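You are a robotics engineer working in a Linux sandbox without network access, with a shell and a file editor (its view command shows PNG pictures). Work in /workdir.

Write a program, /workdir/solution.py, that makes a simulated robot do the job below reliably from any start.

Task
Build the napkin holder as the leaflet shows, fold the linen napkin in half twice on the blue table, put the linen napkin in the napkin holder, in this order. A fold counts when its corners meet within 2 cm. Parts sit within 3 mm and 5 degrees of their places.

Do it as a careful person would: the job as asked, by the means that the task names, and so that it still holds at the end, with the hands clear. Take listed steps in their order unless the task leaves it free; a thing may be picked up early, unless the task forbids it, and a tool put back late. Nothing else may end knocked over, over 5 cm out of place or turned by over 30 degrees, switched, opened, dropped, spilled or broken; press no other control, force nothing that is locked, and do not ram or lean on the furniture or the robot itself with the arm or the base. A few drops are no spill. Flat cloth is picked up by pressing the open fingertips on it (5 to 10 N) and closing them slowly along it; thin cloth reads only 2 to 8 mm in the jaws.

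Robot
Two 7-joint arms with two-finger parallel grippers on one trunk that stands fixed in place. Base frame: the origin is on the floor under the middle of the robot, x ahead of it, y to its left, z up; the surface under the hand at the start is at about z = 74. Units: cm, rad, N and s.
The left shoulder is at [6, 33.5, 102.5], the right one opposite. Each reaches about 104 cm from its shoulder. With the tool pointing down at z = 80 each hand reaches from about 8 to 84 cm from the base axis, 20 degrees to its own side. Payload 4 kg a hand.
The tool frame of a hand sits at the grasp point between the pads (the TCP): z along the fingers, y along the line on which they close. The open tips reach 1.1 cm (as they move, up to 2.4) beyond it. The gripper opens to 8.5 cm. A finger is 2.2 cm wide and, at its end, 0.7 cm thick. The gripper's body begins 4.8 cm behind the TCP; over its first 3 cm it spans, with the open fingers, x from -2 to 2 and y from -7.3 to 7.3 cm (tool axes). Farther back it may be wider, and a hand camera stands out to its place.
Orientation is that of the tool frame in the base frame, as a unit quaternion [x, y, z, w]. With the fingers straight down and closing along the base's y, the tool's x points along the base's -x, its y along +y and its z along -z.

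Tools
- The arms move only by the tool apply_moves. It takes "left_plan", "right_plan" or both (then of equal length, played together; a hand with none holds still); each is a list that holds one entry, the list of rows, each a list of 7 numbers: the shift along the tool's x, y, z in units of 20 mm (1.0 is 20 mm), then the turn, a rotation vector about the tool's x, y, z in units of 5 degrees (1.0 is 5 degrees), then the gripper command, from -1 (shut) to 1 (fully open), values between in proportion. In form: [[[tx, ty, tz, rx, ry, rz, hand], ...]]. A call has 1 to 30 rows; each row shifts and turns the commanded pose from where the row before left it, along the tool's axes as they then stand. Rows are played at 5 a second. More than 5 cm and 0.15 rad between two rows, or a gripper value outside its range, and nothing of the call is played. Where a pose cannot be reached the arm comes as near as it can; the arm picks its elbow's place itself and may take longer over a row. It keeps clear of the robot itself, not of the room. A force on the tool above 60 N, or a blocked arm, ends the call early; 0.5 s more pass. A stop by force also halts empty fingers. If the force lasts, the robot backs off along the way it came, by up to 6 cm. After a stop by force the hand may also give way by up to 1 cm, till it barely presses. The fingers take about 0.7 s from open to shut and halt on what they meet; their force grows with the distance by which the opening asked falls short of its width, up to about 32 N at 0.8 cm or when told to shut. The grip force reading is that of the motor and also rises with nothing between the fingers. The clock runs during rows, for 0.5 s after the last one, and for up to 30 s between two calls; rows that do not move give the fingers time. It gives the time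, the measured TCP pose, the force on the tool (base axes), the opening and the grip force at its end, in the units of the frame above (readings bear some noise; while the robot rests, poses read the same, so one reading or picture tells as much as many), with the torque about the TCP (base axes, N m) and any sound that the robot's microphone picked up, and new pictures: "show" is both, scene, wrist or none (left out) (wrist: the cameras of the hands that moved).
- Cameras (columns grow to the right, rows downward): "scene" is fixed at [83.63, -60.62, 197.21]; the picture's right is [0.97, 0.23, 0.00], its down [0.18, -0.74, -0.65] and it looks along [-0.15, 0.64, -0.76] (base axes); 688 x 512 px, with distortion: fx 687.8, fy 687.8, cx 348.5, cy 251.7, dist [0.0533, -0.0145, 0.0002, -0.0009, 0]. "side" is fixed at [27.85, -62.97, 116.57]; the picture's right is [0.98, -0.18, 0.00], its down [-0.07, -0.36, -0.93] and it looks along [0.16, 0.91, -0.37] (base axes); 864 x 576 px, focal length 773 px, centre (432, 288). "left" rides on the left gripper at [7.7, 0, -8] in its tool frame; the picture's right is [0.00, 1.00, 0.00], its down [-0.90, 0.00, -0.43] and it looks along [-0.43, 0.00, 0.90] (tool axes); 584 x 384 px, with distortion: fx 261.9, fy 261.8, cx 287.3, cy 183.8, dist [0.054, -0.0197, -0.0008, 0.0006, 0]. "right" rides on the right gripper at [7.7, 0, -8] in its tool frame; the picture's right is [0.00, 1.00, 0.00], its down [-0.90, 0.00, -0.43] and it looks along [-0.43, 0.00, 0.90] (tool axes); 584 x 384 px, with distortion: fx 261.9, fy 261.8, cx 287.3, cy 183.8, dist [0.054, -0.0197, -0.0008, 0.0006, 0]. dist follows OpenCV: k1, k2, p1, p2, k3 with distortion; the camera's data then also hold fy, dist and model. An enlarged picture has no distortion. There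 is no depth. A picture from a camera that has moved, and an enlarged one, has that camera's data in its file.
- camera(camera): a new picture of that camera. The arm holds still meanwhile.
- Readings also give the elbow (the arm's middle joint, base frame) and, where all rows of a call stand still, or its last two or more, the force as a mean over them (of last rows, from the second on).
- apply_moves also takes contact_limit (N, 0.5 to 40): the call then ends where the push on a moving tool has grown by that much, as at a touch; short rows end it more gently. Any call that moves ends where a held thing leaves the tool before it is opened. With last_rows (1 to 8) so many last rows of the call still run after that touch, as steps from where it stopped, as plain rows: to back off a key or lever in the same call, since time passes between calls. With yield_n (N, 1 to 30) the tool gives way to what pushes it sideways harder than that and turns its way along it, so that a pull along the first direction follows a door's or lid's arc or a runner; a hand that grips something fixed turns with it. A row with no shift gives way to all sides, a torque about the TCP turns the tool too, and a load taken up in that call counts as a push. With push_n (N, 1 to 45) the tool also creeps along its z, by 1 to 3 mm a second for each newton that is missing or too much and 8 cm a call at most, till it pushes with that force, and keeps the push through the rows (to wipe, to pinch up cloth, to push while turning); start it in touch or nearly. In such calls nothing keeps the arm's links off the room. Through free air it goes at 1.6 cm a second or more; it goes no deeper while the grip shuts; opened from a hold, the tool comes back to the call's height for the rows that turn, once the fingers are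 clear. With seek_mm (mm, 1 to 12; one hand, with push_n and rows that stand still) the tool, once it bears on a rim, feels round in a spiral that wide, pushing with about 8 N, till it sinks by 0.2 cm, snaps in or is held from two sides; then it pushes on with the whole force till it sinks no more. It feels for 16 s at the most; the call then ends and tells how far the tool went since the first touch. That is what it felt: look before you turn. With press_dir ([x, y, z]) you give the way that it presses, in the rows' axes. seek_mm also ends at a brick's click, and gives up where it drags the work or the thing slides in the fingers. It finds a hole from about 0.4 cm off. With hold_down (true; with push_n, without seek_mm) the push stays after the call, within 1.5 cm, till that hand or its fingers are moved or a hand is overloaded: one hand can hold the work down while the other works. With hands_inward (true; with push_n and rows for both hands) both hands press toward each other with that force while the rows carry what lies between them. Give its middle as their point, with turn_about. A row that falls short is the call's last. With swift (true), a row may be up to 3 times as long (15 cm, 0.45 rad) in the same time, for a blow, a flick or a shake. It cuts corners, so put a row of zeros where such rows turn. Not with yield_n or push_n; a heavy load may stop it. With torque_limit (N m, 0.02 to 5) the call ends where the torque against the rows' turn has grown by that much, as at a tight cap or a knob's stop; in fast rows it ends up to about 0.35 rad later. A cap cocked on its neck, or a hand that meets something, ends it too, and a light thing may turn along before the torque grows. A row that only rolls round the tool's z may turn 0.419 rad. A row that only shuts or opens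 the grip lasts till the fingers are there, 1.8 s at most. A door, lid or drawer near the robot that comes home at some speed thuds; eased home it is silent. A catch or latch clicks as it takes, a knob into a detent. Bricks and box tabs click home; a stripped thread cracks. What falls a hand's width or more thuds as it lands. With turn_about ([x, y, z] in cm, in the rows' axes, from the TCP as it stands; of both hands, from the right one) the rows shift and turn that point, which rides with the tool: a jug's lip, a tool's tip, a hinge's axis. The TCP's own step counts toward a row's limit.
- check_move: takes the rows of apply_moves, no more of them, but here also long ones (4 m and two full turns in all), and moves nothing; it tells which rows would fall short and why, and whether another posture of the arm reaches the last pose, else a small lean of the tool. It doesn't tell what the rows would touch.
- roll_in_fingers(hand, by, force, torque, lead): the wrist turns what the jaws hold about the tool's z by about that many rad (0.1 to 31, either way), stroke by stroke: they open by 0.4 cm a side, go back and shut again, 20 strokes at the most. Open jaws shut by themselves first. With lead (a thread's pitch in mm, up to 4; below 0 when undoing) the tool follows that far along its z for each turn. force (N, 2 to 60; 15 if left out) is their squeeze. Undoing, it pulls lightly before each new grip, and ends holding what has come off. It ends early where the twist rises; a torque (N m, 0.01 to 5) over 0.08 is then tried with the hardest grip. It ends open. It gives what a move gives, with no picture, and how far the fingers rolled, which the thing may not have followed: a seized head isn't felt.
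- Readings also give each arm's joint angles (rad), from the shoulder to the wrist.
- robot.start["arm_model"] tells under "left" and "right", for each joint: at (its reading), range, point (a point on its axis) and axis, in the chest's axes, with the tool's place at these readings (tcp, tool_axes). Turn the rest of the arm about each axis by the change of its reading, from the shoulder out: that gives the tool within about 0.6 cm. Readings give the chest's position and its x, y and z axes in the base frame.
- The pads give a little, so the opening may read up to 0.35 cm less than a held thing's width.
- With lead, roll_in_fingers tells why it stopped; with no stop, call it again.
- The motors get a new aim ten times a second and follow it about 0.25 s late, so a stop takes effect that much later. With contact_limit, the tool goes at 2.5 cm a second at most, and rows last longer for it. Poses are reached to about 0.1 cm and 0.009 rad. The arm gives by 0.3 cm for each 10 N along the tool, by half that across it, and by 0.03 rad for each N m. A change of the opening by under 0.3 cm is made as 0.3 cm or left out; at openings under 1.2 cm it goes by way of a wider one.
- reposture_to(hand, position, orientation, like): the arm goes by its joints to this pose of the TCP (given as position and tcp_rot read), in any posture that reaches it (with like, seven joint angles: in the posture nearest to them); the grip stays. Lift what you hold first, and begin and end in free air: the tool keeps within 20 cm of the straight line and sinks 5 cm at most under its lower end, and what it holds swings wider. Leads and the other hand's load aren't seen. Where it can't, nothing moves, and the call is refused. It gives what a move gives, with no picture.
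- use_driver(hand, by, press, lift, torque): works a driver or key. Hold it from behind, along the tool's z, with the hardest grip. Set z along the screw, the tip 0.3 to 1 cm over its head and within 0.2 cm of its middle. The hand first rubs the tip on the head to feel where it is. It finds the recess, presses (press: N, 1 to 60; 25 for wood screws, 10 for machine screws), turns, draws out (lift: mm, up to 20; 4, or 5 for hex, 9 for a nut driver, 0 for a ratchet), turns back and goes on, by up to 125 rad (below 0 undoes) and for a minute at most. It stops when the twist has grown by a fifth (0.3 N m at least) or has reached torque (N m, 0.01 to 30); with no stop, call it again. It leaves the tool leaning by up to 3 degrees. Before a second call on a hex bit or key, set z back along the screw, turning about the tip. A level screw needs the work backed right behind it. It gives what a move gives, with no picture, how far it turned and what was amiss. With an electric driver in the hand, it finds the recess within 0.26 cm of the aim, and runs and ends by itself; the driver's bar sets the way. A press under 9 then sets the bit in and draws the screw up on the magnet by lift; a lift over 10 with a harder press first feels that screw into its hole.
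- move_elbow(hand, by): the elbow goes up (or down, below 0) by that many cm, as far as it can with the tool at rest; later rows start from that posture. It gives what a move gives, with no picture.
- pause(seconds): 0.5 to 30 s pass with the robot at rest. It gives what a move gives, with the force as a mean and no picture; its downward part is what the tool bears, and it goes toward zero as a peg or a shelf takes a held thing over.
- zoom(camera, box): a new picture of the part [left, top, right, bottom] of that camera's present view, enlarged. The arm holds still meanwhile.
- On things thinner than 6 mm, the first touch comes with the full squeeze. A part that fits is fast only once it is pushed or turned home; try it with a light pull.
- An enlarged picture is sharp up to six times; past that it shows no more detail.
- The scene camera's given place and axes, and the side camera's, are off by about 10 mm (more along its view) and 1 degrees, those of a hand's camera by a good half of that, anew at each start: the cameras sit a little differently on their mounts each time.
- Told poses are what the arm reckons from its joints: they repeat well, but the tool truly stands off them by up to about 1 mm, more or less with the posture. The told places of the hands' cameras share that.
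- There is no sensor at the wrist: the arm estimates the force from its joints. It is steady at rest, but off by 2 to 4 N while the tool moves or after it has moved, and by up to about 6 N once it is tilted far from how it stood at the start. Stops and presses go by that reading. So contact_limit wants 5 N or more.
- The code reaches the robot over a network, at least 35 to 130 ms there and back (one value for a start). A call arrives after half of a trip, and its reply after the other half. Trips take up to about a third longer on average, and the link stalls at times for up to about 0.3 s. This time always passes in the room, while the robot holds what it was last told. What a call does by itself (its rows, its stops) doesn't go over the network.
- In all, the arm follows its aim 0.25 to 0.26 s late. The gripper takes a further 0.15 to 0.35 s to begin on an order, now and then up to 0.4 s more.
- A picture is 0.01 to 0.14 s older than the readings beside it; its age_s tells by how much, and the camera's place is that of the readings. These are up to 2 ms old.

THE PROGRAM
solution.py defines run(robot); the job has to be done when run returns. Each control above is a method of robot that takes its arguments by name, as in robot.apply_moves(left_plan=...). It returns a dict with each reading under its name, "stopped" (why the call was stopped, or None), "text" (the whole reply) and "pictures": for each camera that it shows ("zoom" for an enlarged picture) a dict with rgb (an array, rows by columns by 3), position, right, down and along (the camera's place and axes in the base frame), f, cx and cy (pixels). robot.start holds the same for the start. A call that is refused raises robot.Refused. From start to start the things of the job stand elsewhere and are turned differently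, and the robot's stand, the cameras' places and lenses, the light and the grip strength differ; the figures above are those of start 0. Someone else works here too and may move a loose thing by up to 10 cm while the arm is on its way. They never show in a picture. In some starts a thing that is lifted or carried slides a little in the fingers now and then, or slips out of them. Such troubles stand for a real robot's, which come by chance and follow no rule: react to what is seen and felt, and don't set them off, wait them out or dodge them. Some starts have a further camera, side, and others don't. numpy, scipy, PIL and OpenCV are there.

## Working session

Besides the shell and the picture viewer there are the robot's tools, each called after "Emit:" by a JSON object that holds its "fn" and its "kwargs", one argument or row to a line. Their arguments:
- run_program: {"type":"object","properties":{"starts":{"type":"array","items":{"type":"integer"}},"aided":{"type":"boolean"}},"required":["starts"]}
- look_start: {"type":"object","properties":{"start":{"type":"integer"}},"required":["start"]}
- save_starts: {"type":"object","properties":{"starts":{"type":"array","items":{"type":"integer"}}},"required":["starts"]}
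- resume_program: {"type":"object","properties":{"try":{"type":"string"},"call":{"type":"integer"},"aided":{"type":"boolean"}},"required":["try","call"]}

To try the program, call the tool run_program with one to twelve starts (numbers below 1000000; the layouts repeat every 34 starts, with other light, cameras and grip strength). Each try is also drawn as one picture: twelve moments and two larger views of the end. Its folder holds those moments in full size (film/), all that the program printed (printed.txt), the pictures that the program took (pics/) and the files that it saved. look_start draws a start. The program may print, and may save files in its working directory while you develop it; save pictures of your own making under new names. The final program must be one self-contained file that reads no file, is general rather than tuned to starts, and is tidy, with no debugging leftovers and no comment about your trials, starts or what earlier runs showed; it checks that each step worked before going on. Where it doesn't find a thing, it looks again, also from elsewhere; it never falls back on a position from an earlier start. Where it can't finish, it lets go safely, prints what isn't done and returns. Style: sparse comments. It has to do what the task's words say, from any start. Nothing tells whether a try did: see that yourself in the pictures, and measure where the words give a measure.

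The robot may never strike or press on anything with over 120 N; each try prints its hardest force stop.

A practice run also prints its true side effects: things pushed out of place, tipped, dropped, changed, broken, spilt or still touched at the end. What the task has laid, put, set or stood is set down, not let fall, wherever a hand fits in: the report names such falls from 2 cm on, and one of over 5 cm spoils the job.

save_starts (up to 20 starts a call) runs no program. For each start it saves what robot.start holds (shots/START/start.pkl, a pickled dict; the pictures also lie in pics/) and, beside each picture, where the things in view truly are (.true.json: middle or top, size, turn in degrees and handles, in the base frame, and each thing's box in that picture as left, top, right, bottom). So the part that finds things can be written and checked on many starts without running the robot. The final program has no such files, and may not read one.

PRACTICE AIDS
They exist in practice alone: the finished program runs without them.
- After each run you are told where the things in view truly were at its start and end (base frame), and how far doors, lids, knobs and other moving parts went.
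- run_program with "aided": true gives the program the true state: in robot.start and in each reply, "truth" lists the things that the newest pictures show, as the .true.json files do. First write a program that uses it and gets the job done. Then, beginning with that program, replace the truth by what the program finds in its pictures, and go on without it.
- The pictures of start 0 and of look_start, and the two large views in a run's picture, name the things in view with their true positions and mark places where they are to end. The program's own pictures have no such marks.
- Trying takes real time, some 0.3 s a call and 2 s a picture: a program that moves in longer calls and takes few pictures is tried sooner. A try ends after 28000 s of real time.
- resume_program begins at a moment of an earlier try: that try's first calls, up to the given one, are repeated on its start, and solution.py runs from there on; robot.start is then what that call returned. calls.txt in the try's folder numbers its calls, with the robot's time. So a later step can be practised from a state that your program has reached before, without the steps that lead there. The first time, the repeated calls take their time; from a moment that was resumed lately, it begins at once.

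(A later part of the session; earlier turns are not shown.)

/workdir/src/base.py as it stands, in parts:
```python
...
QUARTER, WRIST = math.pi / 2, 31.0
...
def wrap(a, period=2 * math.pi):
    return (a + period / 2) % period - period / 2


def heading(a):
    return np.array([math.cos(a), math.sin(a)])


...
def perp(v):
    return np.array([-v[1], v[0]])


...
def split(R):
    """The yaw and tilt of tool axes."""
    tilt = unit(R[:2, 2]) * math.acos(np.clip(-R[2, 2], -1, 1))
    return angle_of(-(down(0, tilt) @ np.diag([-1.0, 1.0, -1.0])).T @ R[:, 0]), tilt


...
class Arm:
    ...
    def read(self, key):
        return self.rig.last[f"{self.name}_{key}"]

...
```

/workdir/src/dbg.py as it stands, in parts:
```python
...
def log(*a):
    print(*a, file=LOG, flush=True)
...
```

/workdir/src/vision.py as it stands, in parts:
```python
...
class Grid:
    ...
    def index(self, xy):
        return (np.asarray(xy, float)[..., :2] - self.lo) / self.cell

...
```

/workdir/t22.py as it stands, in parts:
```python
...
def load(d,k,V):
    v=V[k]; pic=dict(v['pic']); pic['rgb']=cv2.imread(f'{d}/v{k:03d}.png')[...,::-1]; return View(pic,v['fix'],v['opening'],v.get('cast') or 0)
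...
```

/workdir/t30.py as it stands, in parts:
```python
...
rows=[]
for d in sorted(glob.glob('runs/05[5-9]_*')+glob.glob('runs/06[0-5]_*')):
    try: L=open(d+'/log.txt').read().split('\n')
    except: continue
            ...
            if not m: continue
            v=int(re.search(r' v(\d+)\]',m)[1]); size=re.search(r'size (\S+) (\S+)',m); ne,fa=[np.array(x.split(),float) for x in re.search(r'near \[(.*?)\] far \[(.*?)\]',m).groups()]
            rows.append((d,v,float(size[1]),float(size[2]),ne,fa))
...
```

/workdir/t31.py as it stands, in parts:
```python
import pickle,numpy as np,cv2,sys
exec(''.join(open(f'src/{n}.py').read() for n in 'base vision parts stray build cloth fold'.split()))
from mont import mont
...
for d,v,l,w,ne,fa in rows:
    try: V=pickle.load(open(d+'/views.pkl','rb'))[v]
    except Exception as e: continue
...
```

```bash
cd /workdir; cat > t32.py <<'E'
import pickle,numpy as np,cv2,sys,glob,re
exec(''.join(open(f'src/{n}.py').read() for n in 'base vision parts stray build cloth fold'.split()))
np.set_printoptions(precision=2,suppress=True,linewidth=200)
def notch(P):
    c,_,deg=cv2.minAreaRect(P.astype(np.float32)); n=heading(wrap(math.radians(deg),QUARTER)); Q=(P-c)@np.c_[n,perp(n)]
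    lo,hi=Q.min(0),Q.max(0)
    return np.array([np.linalg.norm(Q-k,axis=1).min() for k in ((lo[0],hi[1]),hi,(hi[0],lo[1]),lo)])
rows=pickle.load(open('f1.pkl','rb'))
out=[]
for d,v,l,w,ne,fa in rows:
    P=pickle.load(open(d+'/views.pkl','rb'))[v]['outline']; m=notch(P)
    out.append((m[:2].max(),d[5:],v,l,m,np.linalg.norm(ne[:2]),np.linalg.norm(fa[:2])))
for o in sorted(out,key=lambda o:-o[0])[:16]: print(*o[1:5],round(o[5],1),round(o[6],1))
print('F2')
for d in sorted(glob.glob('runs/06[0-5]_*')):
    L=open(d+'/log.txt').read().split('\n'); prev=''
    for l in L:
        if 'seen' in l and 'F2' in l and 'took' in prev:
            v=int(re.search(r' v(\d+)\]',l)[1]); P=pickle.load(open(d+'/views.pkl','rb'))[v]['outline']
            print(d[5:],notch(P),re.sub(' +',' ',l[l.index(' a '):]).replace('hidden 0',''))
        if '] ' in l and 'TEXT' not in l: prev=l
E
python3 t32.py
```

```text
061_start129 70 36.74 [1.64 0.88 0.2  0.75] 1.8 0.9
062_start133 66 36.34 [0.74 1.63 0.72 0.5 ] 0.8 2.8
061_start102 64 36.81 [1.27 0.79 0.36 0.43] 1.1 1.2
062_start141 55 36.47 [1.21 0.53 0.35 0.21] 0.9 1.1
062_start113 72 36.74 [1.18 0.66 0.48 0.34] 1.3 1.0
062_start113 85 36.8 [1.15 0.54 0.38 0.41] 1.1 1.4
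060_start107 42 36.3 [0.65 1.13 0.26 0.48] 0.6 1.0
065_start129 47 36.45 [0.52 1.08 0.16 0.36] 0.8 0.8
062_start139 42 36.46 [0.62 1.08 0.24 0.32] 0.1 0.4
065_start137 72 36.83 [1.06 0.81 0.97 0.52] 1.0 0.9
061_start109 91 36.15 [1.06 0.6  0.3  1.04] 1.3 0.8
061_start111 59 36.65 [1.05 0.83 0.58 0.33] 0.9 0.9
061_start133 47 36.11 [1.   1.04 0.47 0.28] 0.1 1.3
065_start144 83 36.99 [1.   0.79 0.93 0.34] 1.0 2.6
060_start110 94 36.45 [0.69 0.99 0.25 0.35] 0.4 0.4
061_start133 64 36.48 [0.99 0.65 1.1  0.31] 1.0 0.1
F2
060_start105 [0.45 0.68 0.25 0.6 ]  a 0.02 size 18.10 18.46  F2 max 1.3 x [-0.5 0.1 0.4 0. ] y [ 0. -0.3 -0.2 0.4] z [74.5 75.4 74.1 74.6] top 75.4
060_start107 [1.02 0.79 0.44 0.51]  a 0.03 size 18.04 18.53  F2 max 1.1 x [-0.3 -0.1 0.6 -0. ] y [ 0.1 -0.3 0. 0.1] z [74.7 74.8 74.1 74.7] top 77.0
060_start110 [0.46 0.66 0.48 0.58]  a 0.03 size 16.77 18.61  F2 max 16.7 x [ 3. -9.7 3.6 3.2] y [ 2.6 -7.2 2.4 2.3] z [74.2 77.2 74.1 74.2] top 77.2
060_start110 [0.36 0.73 0.78 0.78]  a 0.02 size 18.24 18.86  F2 max 12.2 x [ 3.1 -8.7 2.8 2.7] y [ 0.3 -2.7 1.1 1.1] z [74.3 75.4 74.1 74.4] top 75.9
060_start112 [0.38 0.64 1.   0.47]  a 0.00 size 18.45 18.64  F2 max 2.0 x [-0.9 -0.4 0.3 1.1] y [ 0. 0. 0. -0.2] z [74.2 74.2 74.1 74.1] top 76.0
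060_start118 [0.49 0.95 0.86 0.36]  a 0.05 size 18.32 18.82  F2 max 1.4 x [-0.4 0.3 0.1 0. ] y [ 0.3 -0.2 0. -0.1] z [74.2 75.3 74.1 74.2] top 75.6
060_start121 [0.51 0.56 1.   0.73]  a 0.00 size 18.04 18.58  F2 max 1.3 x [-0.1 0.3 0.1 -0.4] y [-0.1 -0.5 0.4 0.3] z [75.1 75. 74.1 74.2] top 75.9
060_start125 [0.37 0.67 0.67 0.49]  a 0.10 size 18.08 18.86  F2 max 1.4 x [-0.4 -0.3 0.5 0.2] y [-0.3 -0.4 0.2 0.6] z [74.3 74.9 74.1 74.1] top 75.5
061_start104 [0.32 0.62 0.6  0.67]  a 0.05 size 18.23 18.66  F2 max 0.8 x [-0.3 -0. 0.2 0.2] y [ 0. -0.5 0.1 0.3] z [74.6 74.6 74.1 74.5] top 75.4
061_start106 [0.39 0.85 0.69 0.53]  a 0.08 size 18.10 18.70  F2 max 0.7 x [-0.4 -0.2 0.3 0.1] y [ 0. -0.3 0. 0.2] z [74.3 74.4 74.1 74.3] top 75.4
061_start106 [0.12 0.54 0.65 2.05]  a -0.11 size 14.70 18.16 hidden 92 F2 max 0.5 x [ 0.1 0.1 -0.1 -0. ] y [ 0.1 0. -0.2 0. ] z [74. 74.1 73.7 73.8] top 75.3
061_start109 [0.66 0.68 1.73 0.58]  a 0.18 size 17.68 18.43  F2 max 2.1 x [-0.6 0.6 -0.3 0.4] y [-0.4 -0.6 0.3 0.6] z [75.6 75. 74.1 74.1] top 76.3
061_start109 [0.22 0.95 0.94 1.14]  a -0.05 size 13.87 17.60 hidden 86 F2 max 1.8 x [ 0.1 -0.1 0.4 -0.3] y [-0.8 0.4 -0.1 0.6] z [74.6 74.8 73.1 73.7] top 76.3
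061_start109 [0.15 1.04 0.73 2.35]  a -0.14 size 13.98 17.79 hidden 90 F2 max 1.8 x [ 0. -0.2 0.3 -0.1] y [-1. 0.5 0. 0.5] z [74.2 74.5 72.9 73.3] top 76.3
061_start111 [1.23 0.98 0.77 0.39]  a 0.03 size 18.29 19.05  F2 max 1.5 x [-0.4 0.5 -0.5 0.4] y [ 0.8 0.1 -0.4 -0.6] z [74.1 74.1 74.1 74.1] top 75.7
061_start111 [0.19 0.59 0.69 1.51]  a -0.08 size 15.08 18.29 hidden 93 F2 max 1.4 x [-0.7 -0.1 0.2 0.6] y [-0.2 0.4 -0.5 0.3] z [73.4 73.6 73.7 73.8] top 75.4
061_start113 [0.87 0.61 0.65 0.63]  a 0.05 size 18.01 18.69  F2 max 1.5 x [-0.5 -0. 0.5 0. ] y [ 0. -0.3 -0.1 0.3] z [75.1 75.1 74.1 74.4] top 76.6
061_start116 [0.34 0.66 0.37 0.57]  a 0.09 size 17.81 18.40  F2 max 0.8 x [-0.1 0. 0.1 -0.2] y [-0.2 -0.3 0. 0.5] z [74.4 74.5 74.1 74.3] top 75.5
061_start116 [0.05 0.39 0.65 2.64]  a -0.15 size 14.98 17.94 hidden 91 F2 max 0.7 x [ 0.4 0.1 -0.1 -0.4] y [ 0.1 0. -0.2 0. ] z [74.2 74.2 73.9 74. ] top 75.2
061_start120 [0.49 0.8  0.68 0.5 ]  a 0.07 size 18.11 18.80  F2 max 1.1 x [-0.5 -0.3 0.5 0.3] y [ 0.2 -0. -0.3 0.2] z [74.3 74.6 74.1 74.3] top 75.4
061_start120 [0.08 0.25 0.54 2.89]  a -0.16 size 14.98 18.35 hidden 94 F2 max 0.9 x [-0.2 -0.1 0.3 -0.1] y [-0.3 -0.3 0.3 0.4] z [74.1 74.5 73.9 74.1] top 75.3
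061_start120 [0.13 0.24 0.49 3.25]  a -0.18 size 14.35 18.31 hidden 94 F2 max 1.4 x [-0.2 -0.2 0.6 -0.1] y [-0.2 -0.3 0.2 0.4] z [73.5 73.9 73. 73.5] top 75.4
062_start106 [0.27 0.75 0.75 0.63]  a 0.00 size 18.27 18.46  F2 max 1.0 x [-0. 0.3 -0. -0.2] y [ 0.2 -0.3 -0. 0.2] z [74.6 74.8 74.1 74.1] top 75.2
062_start106 [0.08 0.38 0.6  0.18]  a 0.00 size 13.20 18.12 hidden 91 F2 max 2.6 x [-0.8 -0.6 1.6 -0.2] y [ 0. 0.2 -0.1 -0.2] z [72.4 73. 71.7 72.1] top 75.3
062_start106 [0.09 0.39 0.78 0.5 ]  a -0.00 size 13.35 18.29 hidden 90 F2 max 2.4 x [-0.7 -0.4 1.5 -0.4] y [ 0.1 0.2 -0.1 -0.2] z [72.7 73.2 71.8 72.4] top 75.3
062_start106 [0.12 0.33 0.51 0.92]  a -0.05 size 12.94 18.13 hidden 91 F2 max 2.9 x [-0.8 -0.7 1.8 -0.3] y [ 0.1 0.1 -0.1 -0.2] z [72.3 72.8 71.4 72.1] top 75.3
062_start111 [0.57 0.72 0.21 0.35]  a -0.01 size 18.03 18.30  F2 max 1.2 x [-0.2 -0.1 0.5 -0.1] y [ 0.5 0.2 -0.4 -0.1] z [74.5 74.8 74.1 74.1] top 75.7
062_start116 [0.32 0.53 0.51 0.66]  a 0.10 size 17.99 18.45  F2 max 1.1 x [-0.1 -0.2 0.2 0.1] y [-0.2 -0.2 0. 0.4] z [74.6 75. 74.1 74.1] top 75.9
062_start139 [0.52 0.77 0.36 0.6 ]  a 0.05 size 18.30 18.34  F2 max 1.1 x [-0.1 -0.2 0.3 0. ] y [ 0.3 0. -0.3 0. ] z [74.2 75. 74.1 74.1] top 75.3
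062_start141 [0.44 0.51 1.04 0.56]  a 0.07 size 18.20 18.85  F2 max 1.6 x [-0.8 0. -0.2 0.8] y [ 0.1 -0.5 0.1 0.2] z [74.3 74.9 74.1 74.1] top 75.9
062_start141 [0.22 0.6  0.44 0.11]  a 0.00 size 13.50 18.30 hidden 92 F2 max 3.2 x [-0.5 -0.8 1.8 -0.6] y [-0.3 -0.1 -0.4 0.7] z [72.3 73. 71.2 72.2] top 75.4
062_start141 [1.45 0.47 0.46 0.16]  a 0.08 size 13.59 18.29 hidden 92 F2 max 3.0 x [-0.4 -0.9 1.9 -0.4] y [-0.2 -0.2 -0.2 0.6] z [71. 71.5 70.5 71. ] top 75.3
062_start146 [0.5  0.89 0.62 0.6 ]  a 0.06 size 18.18 18.68  F2 max 0.7 x [-0.2 0.1 0.1 0. ] y [ 0. -0.2 0. 0.1] z [74.3 74.8 74.1 74.2] top 75.7
062_start146 [0.21 0.47 0.59 0.21]  a 0.00 size 13.35 18.15 hidden 90 F2 max 2.0 x [-0.3 -0.4 1.1 -0.5] y [ 0.2 0.2 -0.2 -0.1] z [73.2 73.7 72.4 72.9] top 75.4
062_start146 [0.19 0.48 0.59 0.08]  a 0.00 size 13.05 18.15 hidden 91 F2 max 2.3 x [-0.4 -0.6 1.2 -0.4] y [ 0.2 0.1 -0.1 -0.1] z [72.7 73.3 71.9 72.3] top 75.3
062_start146 [0.1  0.42 0.67 0.36]  a 0.00 size 13.20 18.15 hidden 91 F2 max 2.2 x [-0.4 -0.5 1.3 -0.5] y [ 0.2 0.1 -0.2 -0.1] z [72.5 73.1 71.8 72.3] top 75.4
062_start146 [0.9  0.4  0.54 0.14]  a 0.05 size 11.95 18.13 hidden 91 F2 max 2.9 x [-0.5 -1. 1.8 -0.4] y [ 0. -0.1 0.2 -0.2] z [70.3 70.7 70. 70.1] top 75.4
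062_start146 [0.25 0.37 0.54 0.36]  a 0.00 size 13.05 18.30 hidden 91 F2 max 2.0 x [-0.4 -0.5 1.3 -0.3] y [ 0.2 0.2 -0.3 -0. ] z [72.3 72.7 71.9 72.2] top 75.3
062_start153 [0.53 0.64 0.66 0.61]  a 0.02 size 18.24 18.48  F2 max 0.6 x [-0.3 0.1 0.1 0.2] y [ 0.1 -0.2 0.1 0. ] z [74.2 74.6 74.1 74.1] top 75.9
065_start106 [0.31 1.1  1.38 0.38]  a 0.14 size 17.60 18.83  F2 max 1.4 x [-0.4 0.8 -0.2 -0.1] y [-0.1 -0.3 0.4 0.1] z [75. 74.7 74.1 74.1] top 76.4
065_start109 [0.75 0.28 1.07 0.48]  a 0.06 size 18.17 18.62  F2 max 1.4 x [-0.7 0.1 -0.1 0.6] y [ 0.2 -0. -0.1 -0. ] z [74.7 75. 74.1 74.1] top 77.2
065_start111 [1.07 1.09 0.93 0.31]  a 0.10 size 18.52 18.56  F2 max 1.3 x [-0.3 0.6 -0.1 -0.1] y [ 0.6 -0.2 -0.2 -0.2] z [74.5 74.8 74.1 74.2] top 76.3
065_start113 [0.54 0.6  1.08 0.56]  a 0.22 size 18.40 18.55  F2 max 1.5 x [ 0. 0.6 -0.7 0.1] y [-0.5 -0.3 0.2 0.6] z [74.4 74.7 74.1 74.1] top 76.4
065_start116 [0.35 0.93 0.87 0.37]  a 0.07 size 18.25 18.60  F2 max 1.8 x [-0.2 0.4 -0.2 -0.1] y [ 0.1 -0.3 -0.1 0.3] z [75.1 75.7 74.1 74.1] top 75.7
065_start120 [0.3  0.5  0.97 0.65]  a 0.12 size 18.01 18.53  F2 max 1.9 x [-1. -0. 0.4 0.7] y [-0.1 -0.4 0.3 0. ] z [74.9 74.8 74.1 74.1] top 76.5
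065_start129 [0.86 0.78 0.48 0.65]  a 0.02 size 18.53 18.44  F2 max 1.0 x [ 0.1 0.2 0.2 -0.4] y [ 0.2 -0.4 -0.1 0.2] z [74.6 74.6 74.1 74.1] top 76.0
065_start133 [0.39 0.58 0.82 0.5 ]  a 0.01 size 18.22 18.46  F2 max 1.6 x [ 0.3 0. 0.1 -0.5] y [ 0.1 -0.6 0. 0.4] z [74.2 75.4 74.1 74.2] top 75.6
065_start141 [0.38 0.82 1.03 0.41]  a 0.02 size 18.33 18.77  F2 max 0.9 x [-0.1 0.5 -0.2 -0.3] y [ 0.2 -0.2 -0.2 0.2] z [74.2 74.2 74.1 74.1] top 75.8
065_start146 [0.82 0.63 1.33 0.44]  a 0.01 size 18.52 18.75  F2 max 1.4 x [-0.8 0.5 -0.2 0.3] y [ 0.2 -0.1 0. -0.1] z [74.5 74.9 74.1 74.3] top 76.3
```

```bash
cd /workdir; ls; wc -l src/*.py; cat mk.sh; cat exp_full.py
```

```text
__pycache__
crop.py
crops.py
drops.py
e1.py
e2.py
e3.py
ed.py
exp.py
exp_047.py
exp_cycle.py
exp_drop.py
exp_f2.py
exp_full.py
exp_reach.py
exp_scoop.py
exp_tuft.py
explib.py
f1.pkl
f1im.pkl
fold_047.py
fold_old.py
keep.py
last.py
lib.py
log.txt
mk.sh
mock.py
mont.py
pics
posts.pkl
res.py
rl.py
rooms.pkl
runs
sc.py
seen.py
shots
solution.py
spairs.py
src
src_bak_059
src_bak_060
src_bak_061
src_bak_062
src_bak_065
start0
states.pkl
sumry.py
t1.py
t10.py
t11.py
t12.py
t13.py
t14.py
t15.py
t16.py
t17.py
t18.py
t19.py
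t2.py
t20.py
t21.py
t22.py
t23.py
t24.py
t25.py
t26.py
t27.py
t28.py
t29.py
t3.py
t30.py
t31.py
t32.py
t4.py
t5.py
t6.py
t7.py
t8.py
t9.py
tl.py
undef.py
v
   219 src/base.py
   490 src/build.py
   131 src/cloth.py
   102 src/dbg.py
   568 src/fold.py
   254 src/parts.py
    44 src/stray.py
   110 src/vision.py
  1918 total
cat src/base.py src/vision.py src/parts.py src/stray.py src/build.py src/cloth.py src/fold.py src/dbg.py "$@" > solution.py; python3 -m py_compile solution.py

_run = run
def run(robot):
    global PATIENCE
    PATIENCE = 850
    log(time.ctime())
    try: _run(robot)
    except Exception: log(traceback.format_exc())
    log('DONE', time.ctime())
_lay = Folder.lay_out
def lay_out(self):
    _lay(self); log('lane', self.lane, self.near, self.base.centre, round(wrap(self.base.yaw, QUARTER), 2), time.ctime())
Folder.lay_out = lay_out
```

```bash
cd /workdir; cat src/fold.py
```

```text
class Folder:
    """Spreads the napkin, folds it twice and lays it in the holder, with both hands."""

    def __init__(self, builder):
        self.builder, self.rig, self.room = builder, builder.rig, builder.room
        self.left, self.right = self.hands = self.rig.left, self.rig.right
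        self.near, self.span, self.beside, self.misses, self.holds = self.room.near, SIDE - 2.6, 2.25, 0, {}
        self.grid = Grid((self.near - 2, -22), (self.near + 56, 104), 0.15)
        self.outside = max(self.near - 7, 21)
        self.where = np.array([self.near + 19, 76.0])
        self.lay_out()

    def lay_out(self):
        """Shares out the table around the holder, as it now stands."""
        builder, room, grid = self.builder, self.room, self.grid
        self.base, self.solids = builder.base, [builder.base] + builder.seated() + builder.loose
        self.table = (room.grid.value(room.top, grid.xy) > 0.5) & ~grid.fill(self.base.footprint(), 0.5)
        self.lane = self.find_lane()
        self.track = max(self.lane + 1, min(self.lane + 6, math.sqrt(88.6 ** 2 - (self.near + 27.3) ** 2) - 33.5))
        self.parked = at(self.base.centre[:2] - (5, 5), 100), down(-2.2)

    def clearance(self, pose, width=0.0, leaflet=True):
        points = hand_points(*pose, width, dense=True)
        return min([self.room.leaflet_gap(points).min()] * leaflet + [s.gap(points).min() for s in self.solids])

    def find_lane(self):
        """The least y of the napkin's right hem that the leaning right hand allows."""
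        for y in np.arange(self.base.footprint()[:, 1].max() + 3, 44, 0.5):
            poses = [self.drawn(y + 1)[self.right], self.hold((self.near + 3, y + 2), 0, 1.6, 0.3)[self.right],
                     pinch_pose(self.right, np.array([self.near + 20, y + 1, TABLE]), -QUARTER, 3.8, 0.3), self.edge_pose(self.right, y, -4, 1)]
            if min(self.clearance(pose, 3.8, False) for pose in poses) > 0.9:
                break
        return float(y)

    def hold(self, start, angle, height, back=0.0, splay=(0.0, 0.3)):
        """Both hands on a line from the right fingertips at start; back swings the tips against the way of laying."""
        u = heading(angle)
        return {self.left: tip_pose(self.left, at(start + u * self.span, TABLE + height), angle - math.pi, perp(u) * back - u * splay[0]),
                self.right: tip_pose(self.right, at(start, TABLE + height), angle - math.pi, perp(u) * back + u * splay[1])}

    def drawn(self, y):
        """Both hands far out and low over the table, at the end of a draw."""
        start = np.array([self.near + 33.3, y])
        return {**self.hold(start, QUARTER, 2.2, -0.2), self.right: tip_pose(self.right, at(start, TABLE + 2.2), self.right.bearing(start) - math.pi + 0.15)}

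    def across(self, y, path, back=0.0):
        """Stations for both hands, side by side, from pairs of the distance from the near edge and the height."""
        return [self.hold(np.array([max(self.near + d, self.outside), y]), QUARTER, height, back) for d, height in path]

    def carry(self, stations, step=3.0):
        arms = list(stations[0])
        stopped = self.rig.move({arm: [s[arm] for s in stations] for arm in arms}, step)
        if stopped or min(arm.opening for arm in arms) < 0.05 or max(dist(arm.p, stations[-1][arm][0]) for arm in arms) > 3:
            raise Mishap("the napkin was not carried as planned")

    def take_up_line(self, slack=0.0):
        """Notes the distance between the pinches; gives the line that they lie on."""
        start, end = tip_of(self.right)[:2], tip_of(self.left)[:2]
        self.span = dist(start, end) - slack
        return start, angle_of(end - start)

    def see(self, height=42, spread=8.0, park=True):
        """The outline of the napkin, looked for around where it should be."""
        left, right, grid = self.left, self.right, self.grid
        lowest, seen = np.ones(grid.xy.shape[:2], np.float32), np.zeros(grid.xy.shape[:2], bool)
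        spots = [self.where + Y * s for s in sorted({-spread, spread}, key=lambda s: abs(self.where[1] + s - left.p[1]))]
        spares = [np.array([self.near + 20, y]) for y in (self.lane + 10, self.lane + 35, 88)]
        left.width = 8.5
        for k in range(7):
            goals = {left: [raised(left, 86), overhead(left, spots.pop(0), height)]}
            if park and k == 0:
                goals[right] = [raised(right, 88), self.parked]
            self.rig.move(goals)
            view = left.look()
            layer, ok = grid.seen(view, yellow(view), TABLE + 0.15)
            lowest, seen = np.where(ok, np.minimum(lowest, layer), lowest), seen | ok
            if spots:
                continue
            mask = largest(grid.grown(grid.grown((lowest > 0) & seen & self.table, -0.6), 0.6))
            mask = grid.grown(mask, 0.6) & (lowest > 0) & seen & self.table
            beyond = grid.grown(mask, 0.6) & self.table & ~seen
            if mask.sum() * grid.cell ** 2 < 60:
                if not spares:
                    break
                spots = [spares.pop(0)]
            elif beyond.sum() > 20 and k < 5 and park:
                spots = [np.median(grid.xy[beyond], 0)]
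            else:
                outline = Outline(grid, mask, seen & self.table)
                self.where = outline.centre
                dbg('seen', self, outline)
                return outline
        raise Trouble("the napkin was not found on the table")

    def gather(self, poses, width, drift):
        """Presses the open fingertips on the cloth and closes them slowly; the hands drift meanwhile."""
        rig, n = self.rig, math.ceil(width / 0.9)
        rig.move({a: [(p + UP * 0.6, R), (p + UP * 0.3, R)] for a, (p, R) in poses.items()}, step=0.7)
        rig.play({a: [(a.p, a.R, width)] * 5 for a in poses}, push_n=8)
        shares = np.clip(np.arange(n + 4) / n, 0, 1)
        widths = width * (1 - shares)
        # The tips reach farther as they close, so the hand backs off in step.
        backs = [0.8 * (tip_reach(w) - tip_reach(width)) for w in widths]
        rig.play({a: [(a.p + drift * t - a.R[:, 2] * b, a.R, w) for t, b, w in zip(shares, backs, widths[1:])] for a in poses}, push_n=8)

    def pinch(self, poses, width, drift=np.zeros(3)):
        rig = self.rig
        for arm in poses:
            arm.width = width
        rig.move({a: [raised(a, 86), within(a, at(p, 86.5), R), (p + UP * 2.5, R)] for a, (p, R) in poses.items()})
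        if max(dist(a.p, p + UP * 2.5) for a, (p, R) in poses.items()) > 0.8:
            raise Mishap("the hands did not reach the napkin")
        self.gather(poses, width, drift)
        dbg('pinched', self, poses)
        if min(a.opening for a in poses) < 0.05:
            raise Mishap("a pinch came up empty")

    def test_grip(self, arms):
        self.carry([{a: within(a, a.p + UP * 3, a.R) for a in arms}], 1.5)

    def let_go(self, arms, width=4.0):
        self.rig.play({a: [(a.p, a.R, w) for w in (width / 2, width, width, width)] for a in arms})
        self.rig.move({a: [(a.p - a.R[:, 2] * 6, None), within(a, a.p - a.R[:, 2] * 8 + UP * 8 - at(X, 0) * 6, a.R)] for a in arms}, step=3)

    def move_aside(self):
        """Lifts the crumpled napkin off whatever it covers, and lays it down farther to the left."""
        left = self.left
        outline = self.see(park=False)
        spot = at(outline.centre + Y * 2, TABLE)
        goal = np.array([self.near + 17, spot[1] + (7 if spot[1] < 86 else -18), TABLE])
        try:
            self.pinch({left: pinch_pose(left, spot, -QUARTER, 5)}, 5)
            self.carry([{left: tip_pose(left, tip, -QUARTER)} for tip in (spot + (0, 2, 14), goal + (0, 2, 14), goal + UP * 3)], 2)
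        except Mishap as mishap:
            print("Moving the napkin aside:", mishap)
        self.let_go([left], 6)

    def lowest_corner(self, plumb):
        """The lowest point of the hanging napkin, from two places of the right hand's camera."""
        right, lines = self.right, []
        way = heading(right.bearing(plumb))
        right.width = 8.5
        for side in (5, -5):
            right.go(at(plumb - way * 15 + perp(way) * side, 96), down(angle_of(way) - math.pi, way * 1.15))
            self.rig.call("pause", seconds=1.0)
            view = right.look()
            cloth = np.argwhere(cv2.morphologyEx(((yellow(view) > 0) & (view.free > 0)).astype(np.uint8), cv2.MORPH_OPEN, np.ones((3, 3))))
            ground = view.ground(cloth[:, ::-1], TABLE)
            over_table = self.grid.value(self.grid.grown(self.table, -2.0) & (self.grid.xy[..., 0] < self.room.foot[0] - 3), ground) > 0.5
            mask = np.zeros(view.free.shape, bool)
            mask[tuple(cloth[over_table].T)] = True
            if mask.sum() < 300:
                return None
            rays = view.rays(np.argwhere(largest(mask))[:, ::-1])
            rays /= np.linalg.norm(rays, axis=1, keepdims=True)
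            lines.append((view.pos, unit(rays[np.argsort(rays[:, 2] / (rays[:, :2] @ way))[:8]].mean(0))))
        across = [np.eye(3) - np.outer(d, d) for _, d in lines]
        tip = np.linalg.solve(sum(across), sum(m @ p for m, (p, _) in zip(across, lines)))
        dbg('lowest', self, tip, np.linalg.norm(across[0] @ (tip - lines[0][0])))
        return tip if np.linalg.norm(across[0] @ (tip - lines[0][0])) < 1.2 and dist(tip[:2], plumb) < 13 else None

    def inset(self):
        """How far inside a hem to pinch: both fingertips on the cloth, and deeper after a miss."""
        return 2.2 + 0.6 * (self.misses % 3)

    def hang(self, outline, plumb):
        """Lifts the napkin by a hem near a corner."""
        left = self.left
        options = []
        for score, k in outline.corners() or [(0, int(np.argmax(outline.seen)))]:
            for sense in (1, -1):
                run = outline.straight(k, sense)[0]
                j = (k + sense * int(np.clip(run - 1.5, 6.5, 8.5) / Outline.STEP)) % len(outline.points)
                spot = at(outline.points[j] + outline.inward(j) * self.inset(), TABLE)
                for yaw in angle_of(outline.inward(j)) + np.array([QUARTER, -QUARTER]):
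                    pose = pinch_pose(left, spot, yaw, 3.4)
                    if outline.seen[j] and self.clearance(pose, 3.4) > 0.8 and left.stretch(*pose) < 0:
                        options.append((score + 0.3 * min(run, 11) + 0.5 * min(left.wrist_room(*pose), 2), yaw, pose))
        if not options:
            raise Trouble("the napkin lies out of reach")
        _, yaw, pose = sorted(options, key=lambda o: -o[0])[2 * self.misses % len(options)]
        self.pinch({left: pose}, 3.4)
        self.test_grip([left])
        self.carry([{left: tip_pose(left, at(tip_of(left), 88), yaw)}, {left: tip_pose(left, at((tip_of(left)[:2] + plumb) / 2, 112), -QUARTER)},
                    {left: tip_pose(left, at(plumb, 122), -QUARTER)}], 3.5)

    def catch_corner(self, plumb):
        """Takes the lowest corner of the hanging napkin with the right hand."""
        left, right = self.left, self.right
        for z in (133, 125, 117, 130, 121, 109):
            self.carry([{left: tip_pose(left, at(plumb, z), -QUARTER)}])
            tip = self.lowest_corner(plumb)
            if tip is None:
                continue
            if tip[2] < 86:
                self.carry([{left: tip_pose(left, tip_of(left) + UP * (86 - tip[2]), -QUARTER)}], 1.5)
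                tip = at(tip, 86)
            way = heading(right.bearing(tip))
            R = down(angle_of(way) - math.pi, way * 1.35)
            p = tip + UP * 2.0 - R[:, 2] * 0.4
            right.via([(p - R[:, 2] * 7, R), (p, R)], step=2)
            right.grip(0, rows=4)
            right.grip(0)
            dbg('got', self)
            if right.opening > 0.05:
                self.span = 0.97 * dist(tip_of(left), tip + UP * 2.0)
                return
            right.go(p - R[:, 2] * 8, width=8.5)
        raise Mishap("the napkin's lowest corner was not caught")

    def tauten(self, reach=SIDE - 2.5):
        """Moves the left hand outward until the hem between the hands pulls."""
        if self.span < reach - 1.5:
            pulled = self.left.go(self.left.p + at(Y, 0) * (reach - self.span), step=0.4, contact_limit=7)
            self.take_up_line(1.2 if pulled else 0)
            dbg('taut', self, bool(pulled), round(self.span, 1), self.left.force)

    def draw(self, y):
        """Draws the hanging napkin over the table's near edge, so that it lies out behind the hands."""
        self.carry(self.across(y, ((5, 39), (-7, 38), (-7, 19), (5, 11))), 3.4)
        self.carry(self.across(y, ((23, 9),)) + [self.drawn(y)], 2.4)
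        self.where = np.array([self.near + 19, y + SIDE / 2 - 1])

    def corner_pinch(self, arm, corner, along, inward):
        return pinch_pose(arm, at(corner + along * 1.3 + inward * self.inset(), TABLE), angle_of(inward) - QUARTER, 3.4)

    def shake_out(self, outline):
        """Gets two neighbouring corners of a crumpled napkin into the hands, and draws it out."""
        left, right = self.left, self.right
        plumb = np.array([self.near + 12, 53.0])
        self.hang(outline, plumb)
        self.catch_corner(plumb)
        self.draw(self.track + 2)
        self.let_go([left], 3.5)
        self.where = np.array([self.near + 12, self.track + 24])
        outline, held = self.see(40, 0, park=False), tip_of(right)[:2]
        # The first corner along the outline has no cloth lying on its hem.
        first, poses = np.argmin(np.linalg.norm(outline.points - held, axis=1)), []
        for k in sorted((k for _, k in outline.corners()), key=lambda k: (first - k) % len(outline.points)):
            corner, along = outline.points[k], outline.straight(k, 1)[1]
            p, R = self.corner_pinch(left, corner, along, perp(along))
            if 23 < dist(corner, held) < 38 and corner[0] < held[0] - 9 and corner[1] > held[1] + 6:
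                poses += [(p, R)] * bool(min(apart((p + UP * z, R), (right.p, right.R)) for z in (0, 10)) > 3)
        ends = self.near_ends(outline)
        if not poses or ends and dist(*outline.points[ends]) > 30 and outline.points[ends, 0].max() < held[0] - 9:
            return self.let_go([right])
        self.pinch({left: poses[0]}, 3.4)
        self.test_grip([left])
        start, angle = self.take_up_line()
        self.carry([{arm: within(arm, at(arm.p, 88), arm.R) for arm in self.hands},
                    self.hold(np.array([self.near + 19, self.track]), (angle + QUARTER) / 2, 26)] + self.across(self.track, ((10, 36),)))
        self.tauten()
        self.draw(self.track)
        self.let_go(self.hands)

    def near_ends(self, outline):
        """The two near corners of the outline, if both hands can take them."""
        ends = [outline.farthest(-X - 0.8 * Y), outline.farthest(-X + 0.8 * Y)]
        right, left = outline.points[ends]
        if 15 < dist(right, left) < 44 and left[1] - right[1] > 12:
            poses = self.end_pinches(outline, ends)
            dbg('ends', self, right, left, outline.seen[ends], [(round(self.clearance(pose, 3.4), 1), round(-pose[1][2, 2], 2)) for pose in poses.values()])
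< truncated lines 265-319 >
...       dbg('hung', self)
        # A shallow touchdown keeps the hems from turning under.
        self.carry([self.hold(end + Y * d, 0, h, 0.3, splay) for d, h in ((run, 21), (run - 0.5, 17.4), (13, 13.6), (7, 7), (0, 1.6))], 2)
        self.release(-Y, ((0, 0.5), (0, 1.0), (0.2, 1.4), (0.5, 1.8), (0.8, 2), (1, 2)))
        self.where = end + (self.span / 2, 7)

    def slide(self, spot, yaw, shift, twist):
        """Shifts and twists the folded napkin under the open left fingertips, which press on this spot."""
        left = self.left
        p, R = pinch_pose(left, at(spot + X * min(shift, 0), TABLE), yaw - math.pi, 8.5)
        p[0] -= min(shift, 0)
        left.width = 8.5
        left.via([raised(left, 86), (at(p, 86), R), (p + UP * 3.5, R)])
        left.go(p + UP * 0.6, step=0.9)
        left.push(9, rows=5)
        shares = np.r_[0, 0, 0, np.linspace(0, 1, 4 + int(max(abs(shift) / 1.2, abs(twist) / 0.085))), 1]
        self.rig.play({left: [(left.p + at(X, 0) * shift * t, turn(UP, twist * t) @ left.R, 8.5) for t in shares]}, push_n=9)
        left.go(left.p + UP * 4)
        self.where = self.where + X * shift

    def take_end(self, outline, length, overhang, depth, thickness):
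        """Takes the folded napkin's near end by its faces, in both hands; gives its near and its far left corner."""
        middle, n, extent, _ = outline.frame(X)
        end, oblong = middle - n * length / 2, length > 30
        for overhang in overhang + np.array([0, 0, 0.3, 0.3, -0.2, 0.5]):
            spot = end + n * (overhang + 2)
            shift = self.near + 2 - spot[0]
            self.slide(spot + X * max(shift, 0), angle_of(n), shift, -angle_of(n))
            outline = self.see(36, 0)
            stations = [np.array([self.near + d, outline.centre[1]]) for d in (2.5, length - overhang - 3)]
            a, b = (outline.hem(station, Y, 1.5) - Y * 0.2 for station in stations)
            n = unit(b - a) if oblong else outline.frame(X)[1]
            far = outline.hem(b - perp(n) * 3.5, n, 2.5) + perp(n) * 3.5 - n * (extent - length) / 2
            corner = np.array([far[0] - n[0] * length, a[1] - n[1] * (2.5 + overhang)])
            width = a[1] - outline.hem(stations[0], -Y, 1.5)[1] - 0.1
            end = corner - perp(n) * width / 2
            over = self.near - corner[0] - np.array([0, n[1] * width])
            dbg('corner', self, corner, far, round(width, 2), over)
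            if np.abs(over - overhang).max() < 0.45:
                # The cloth draws back a little as it is lifted.
                self.holds = {self.left: (over[0] - self.beside - 0.7, depth), self.right: (over[1] - self.beside - 0.3, width - depth)}
                if self.scoop(corner[1] - depth, corner[1] - width + depth, thickness):
                    return corner, far
        raise Mishap("the napkin's end could not be taken")

    def edge_pose(self, arm, y, height, lean, out=0.0, width=8):
        """The lower fingertip beside the table's edge; it points at the edge a little, which keeps the knuckles off it."""
        side, yaw, lean, height = (1, -math.pi, lean, height) if arm is self.left else (-1, 0, min(lean, 0.95), max(height, -3.9))
        return jaw_pose(np.array([self.near - self.beside - out, y, TABLE + height]), turn(UP, 0.18 * side) @ down(yaw, -Y * side * lean), width)

    def scoop(self, left_y, right_y, thickness):
        """Brings a finger of each hand up under the overhang and shuts the hands; backs out again if a layer is missing."""
        way = [(4, 14, 0.9, 0.5), (4, 1.5, 1, 0), (4, -4.4, 1, 0), (0, -4.4, 1, 0), (0, -3.4, 1, 0), (0, -1.5, 1, 0.3), (0, 1.2, 1.2, -0.25)]

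        def pose(arm, back, *station):
            return self.edge_pose(arm, left_y + back if arm is self.left else right_y - back, *station)

        def move(stations, *pace, **kw):
            return self.rig.move({a: [pose(a, *station) for station in stations] for a in self.hands}, *pace, **kw)

        def jaws(widths):
            self.rig.play({a: [(*pose(a, *way[-1], now), then) for now, then in zip(widths, widths[1:])] for a in self.hands})
        self.left.width = self.right.width = 8
        move(way[:2])
        for k in range(2, len(way)):
            if move([way[k]], 0.9, 0.06, contact_limit=15):
                dbg('bumped', self, k, self.rig.last['stopped'][:40], tip_of(self.left), tip_of(self.right))
                self.beside = min(self.beside + 0.15, 2.7)
                break
        else:
            jaws(np.clip(8 - 0.85 * np.arange(14), 0, 8))
            dbg('took', self)
            if self.left.opening > thickness and self.right.opening > 0.1:
                return True
            jaws(np.clip(0.85 * np.arange(14), 0, 8))
        move(way[k - 1:0:-1], 1.0, 0.08)
        move(way[:1])
        return False

    def turned(self, corner, yaw, share, leans, offset):
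        """Both hands with the held end's left corner at this point, that share of the way through turning it over."""
        left, right, n, roll = self.left, self.right, heading(yaw), math.pi * share
        tips = {a: corner + at(n * math.cos(roll), -math.sin(roll)) * deep - at(perp(n) * side, 0) for a, (deep, side) in self.holds.items()}
        stop = left.plane(*tip_pose(left, tips[left], yaw, -perp(n) * leans[0], n)) - 0.35
        return {left: tip_pose(left, tips[left], min(yaw - math.pi + roll, stop), -perp(n) * leans[0], n),
                right: tip_pose(right, tips[right] + np.array(offset) * share, yaw - roll, perp(n) * leans[1], n)}

    def drop_flaps(self, arms):
        """Opens the hands, and takes the outer fingers away so that the held hems fall flat."""
        self.rig.play({a: [(a.p, a.R, 1.3)] * 2 for a in arms})
        self.rig.play({a: [(*jaw_pose(tip_of(a), a.R, w, -1), 3.2) for w in (0, 0.6, 1.3, 1.9, 1.9, 1.9)] for a in arms})

    def fold_twice(self, outline):
        left, right = self.hands
        corner, far = self.take_end(outline, SIDE, 3.4, 2.1, 0.175)
        n = unit(far - corner)
        path = ((0.14, 6.5, 0.25), (0.4, 12, 0.5), (0.62, 11.5, 0.7), (0.82, 7.5, 0.87), (0.95, 3.2, 0.97), (1, 1.1, 1))
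        # The right hand stays a little high and leans as far as the holder allows, so that it does not drag the lower half.
        for lean in (0.6, 0.5, 0.4, 0.3, 0.2):
            stations = [self.turned(at(corner + (far - corner) * t, TABLE + h), angle_of(n), share, (1.2 - 0.25 * t, 0.95 + (lean - 0.95) * t), (0, 0.5, 1.7))
                        for t, h, share in path]
            if min(self.clearance(station[right], 5.5, False) for station in stations[-3:]) > 1.5:
                break
        dbg('lean', self, lean)
        self.carry(stations, 2.0)
        dbg('took', self)
        # The left hand keeps the corners in place while the right one lets go.
        self.drop_flaps([right])
        right.via([within(right, right.p - right.R[:, 2] * 5, right.R), within(right, right.p + UP * 12 - at(n + perp(n), 0) * 5, right.R)], step=1.5)
        dbg('took', self)
        self.rig.play({left: [(*jaw_pose(tip_of(left), left.R, w), behind) for w, behind in ((0.6, 0.3), (1.2, 0.6), (1.8, 1.3), (2, 2), (2, 2), (2, 2))]})
        left.via([(left.p + at(perp(n) * 3.5, 0.1), None), within(left, left.p + at(perp(n) * 5, 9), left.R)], step=1.2)
        self.where = far - (n + perp(n)) * SIDE / 4

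    def lay_in(self, outline):
        """Takes the folded napkin by its corners and trails it over the holder's side onto the base."""
        middle, n, _, _ = outline.frame(X)
        self.slide(middle, -0.8, self.near + 14 - middle[0], QUARTER - angle_of(n))
        outline = self.see(34, 0)
        length = outline.frame(X)[2] - 0.6
        corner, _ = self.take_end(outline, length, 3.7, 2.5, 0.265)
        yaw = wrap(self.base.yaw, QUARTER)
        n = heading(yaw)
        side = self.base.centre[:2] + perp(n) * SIDE / 4
        self.carry([self.turned(at(corner + X * d, TABLE + h), 0, share, (1.1, 0.9), (0, 0.7, 0)) for d, h, share in ((3, 9, 0.25), (9, 26, 0.5))], 2.5)
        dbg('took', self)
        path = ((-17.5, 26, 0.5, 0.9), (-17.5, 19.5, 0.5, 0.9), (-11, 17.5, 0.55, 0.9), (-4, 12.5, 0.75, 0.8), (2.5, 8, 0.9, 0.55), (length / 2 - 0.4, 3.4, 1, 0.35))
        self.carry([self.turned(at(side + n * d, TABLE + h), yaw, share, (lean, lean), (0, 0.7, 0)) for d, h, share, lean in path], 2.5)
        dbg('took', self)
        self.drop_flaps(self.hands)
        self.rig.move({a: [within(a, a.p + UP * z, a.R) for z in (5, 12)] for a in self.hands}, 1.5)

    def put_down(self):
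        """Lays whatever the hands hold on the table, and lets go."""
        rig, arms = self.rig, [a for a in self.hands if 0.05 < a.opening < 1.4]
        if any(tip_of(a)[2] > TABLE + 5 or tip_of(a)[0] < self.near for a in arms):
            if len(arms) == 1:
                idle = self.right if arms == [self.left] else self.left
                idle.go(*within(idle, idle.p - idle.R[:, 2] * 3 + UP * 4, idle.R), width=4)
                idle.via([raised(idle, 90), ASIDE if idle is self.right else tip_pose(idle, (self.near + 14, 82, 100), -QUARTER)])
            self.span = min(dist(tip_of(self.left), tip_of(self.right)), 44)
            rig.move({a: [within(a, a.p + at(X, 1) * max(self.near + 8 - a.p[0], 0), a.R)] for a in arms}, 3)
            for d, height in ((12, 48 if len(arms) == 1 else 38), (15, 22), (22, 3)):
                start = at((self.near + d, self.track + (8 if arms == [self.right] else 22)), TABLE + height)
                poses = self.across(self.track, ((d, height),))[0] if len(arms) == 2 else {arms[0]: tip_pose(arms[0], start, -2.0)}
                rig.move({a: [poses[a]] for a in arms}, 3)
            self.where = np.array([self.near + 16, self.track + 16])
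        elif arms:
            rig.move({a: [(a.p + UP * min(0, TABLE + 1.8 - tip_of(a)[2]), None)] for a in arms}, 1.5)
        arms = [a for a in self.hands if a in arms or tip_of(a)[2] < TABLE + 12]
        if arms:
            self.let_go(arms)

    def look_in_holder(self):
        """Finds the holder again; gives the outline of the napkin if some of it lies there."""
        left, right, grid = self.left, self.right, self.grid
        if left.p[1] < self.base.centre[1] + 36:
            left.via([raised(left, 90), tip_pose(left, (self.near + 14, self.base.centre[1] + 45, 100), -QUARTER)])
        view, _ = self.builder.look_at_holder(right)
        self.lay_out()
        layer, seen = grid.seen(view, lemon(view), BASE_TOP + 0.4)
        cloth = grid.grown(grid.grown((layer > 0) & seen, -0.45), 0.45) & grid.fill(self.base.footprint(), 3)
        if np.sum(cloth & grid.fill(self.base.footprint(), -2.5)) * grid.cell ** 2 < 25:
            return None
        return Outline(grid, largest(cloth), seen)

    def fetch(self, outline):
        """Takes the napkin off the holder and back to the table."""
        left, skew = self.left, wrap(self.base.yaw, QUARTER)
        spots = self.base.points([(x, y, 1.2) for x in np.arange(-8, 8.1) for y in np.arange(-8, 8.1)])
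        depths = np.minimum(self.grid.value(self.grid.depth(self.grid.fill(outline.points)), spots), 4.5)
        poses = [(depth, pinch_pose(left, spot, skew - QUARTER, 5)) for depth, spot in zip(depths, spots) if depth > 1]
        options = [(depth + min(gap, 3), pose) for depth, pose in poses
                   if (gap := min(part.gap(hand_points(*pose, 5, dense=True)).min() for part in self.solids[1:])) > 0.5]
        if options:
            self.right.go(*ASIDE)
            self.pinch({left: sorted(options, key=lambda o: -o[0])[3 * self.misses % len(options)][1]}, 5)
            self.carry([{left: tip_pose(left, at(tip_of(left), 106), -QUARTER)}], 2)
            self.put_down()

    def fold_and_stow(self, middles):
        dbg('flat', self)
        self.fold_once(*middles)
        outline = self.see(40, 0)
        _, _, length, width = outline.frame(X)
        if not SIDE - 0.6 < length < SIDE + 1.2 or not SIDE / 2 - 0.3 < width < SIDE / 2 + 1.2:
            raise Mishap("the first fold is not even")
        self.fold_twice(outline)
        outline = self.see(34, 0)
        _, _, length, width = outline.frame(X)
        if not SIDE / 2 - 0.5 < length < SIDE / 2 + 1.1 or width > SIDE / 2 + 1.6:
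            raise Mishap("the second fold is not even")
        self.look_in_holder()
        self.right.go(*self.parked)
        self.lay_in(outline)
        outline = self.look_in_holder()
        dbg('stowed', self, outline)
        if not outline or outline.area < 0.2 * SIDE ** 2 or max(outline.frame(X)[2:]) > SIDE / 2 + 2.3:
            raise Mishap("the napkin does not lie folded in the holder")
        if np.abs((outline.points - self.base.centre[:2]) @ self.base.axes[:2, :2]).max() > SOCKET + 0.6:
            raise Mishap("the napkin lies over the holder's side")

    def work(self):
        areas, upset = [], False
        while self.rig.last["t"] < PATIENCE:
            try:
                stray = upset and self.look_in_holder()
                if stray:
                    self.fetch(stray)
                outline = self.see()
                area = outline.area / SIDE ** 2
                ends = self.near_ends(outline) if area > 0.42 else None
                middles = ends and area > 0.87 and self.middles(outline, ends)
                if middles:
                    areas = []
                    return self.fold_and_stow(middles)
                draws = 1 if area < 0.65 else 2 if area < 0.87 else 4
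                stuck = len(areas) >= draws and area < areas[-draws] + 0.03
                dbg('round', self, int(bool(ends and not stuck)))
                if ends and not stuck:
                    self.draw_again(outline, ends)
                    areas.append(area)
                else:
                    self.shake_out(outline)
                    areas = []
                self.misses, upset = 0, False
            except Mishap as mishap:
                print("Starting over:", mishap)
                dbg('mishap', self, mishap)
                self.misses, upset = self.misses + 1, True
                self.put_down()
        raise Trouble("the napkin did not come to lie evenly folded in the holder")


def run(robot):
    rig = Rig(robot)
    builder, folder = Builder(rig), None
    try:
        builder.build()
        builder.make_room()
        folder = Folder(builder)
        folder.work()
        print("The holder is built, and the napkin lies in it, folded twice.")
    except Trouble as trouble:
        print(f"Stopped, because {trouble}. Not done:", *["building the holder,"] * (len(builder.filled) < 7), "folding the napkin and putting it in.")
        if builder.holding():
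            builder.set_down(builder.origin)
        elif folder:
            folder.put_down()
    rig.move({arm: [raised(arm, 100)] for arm in (rig.left, rig.right)})
```

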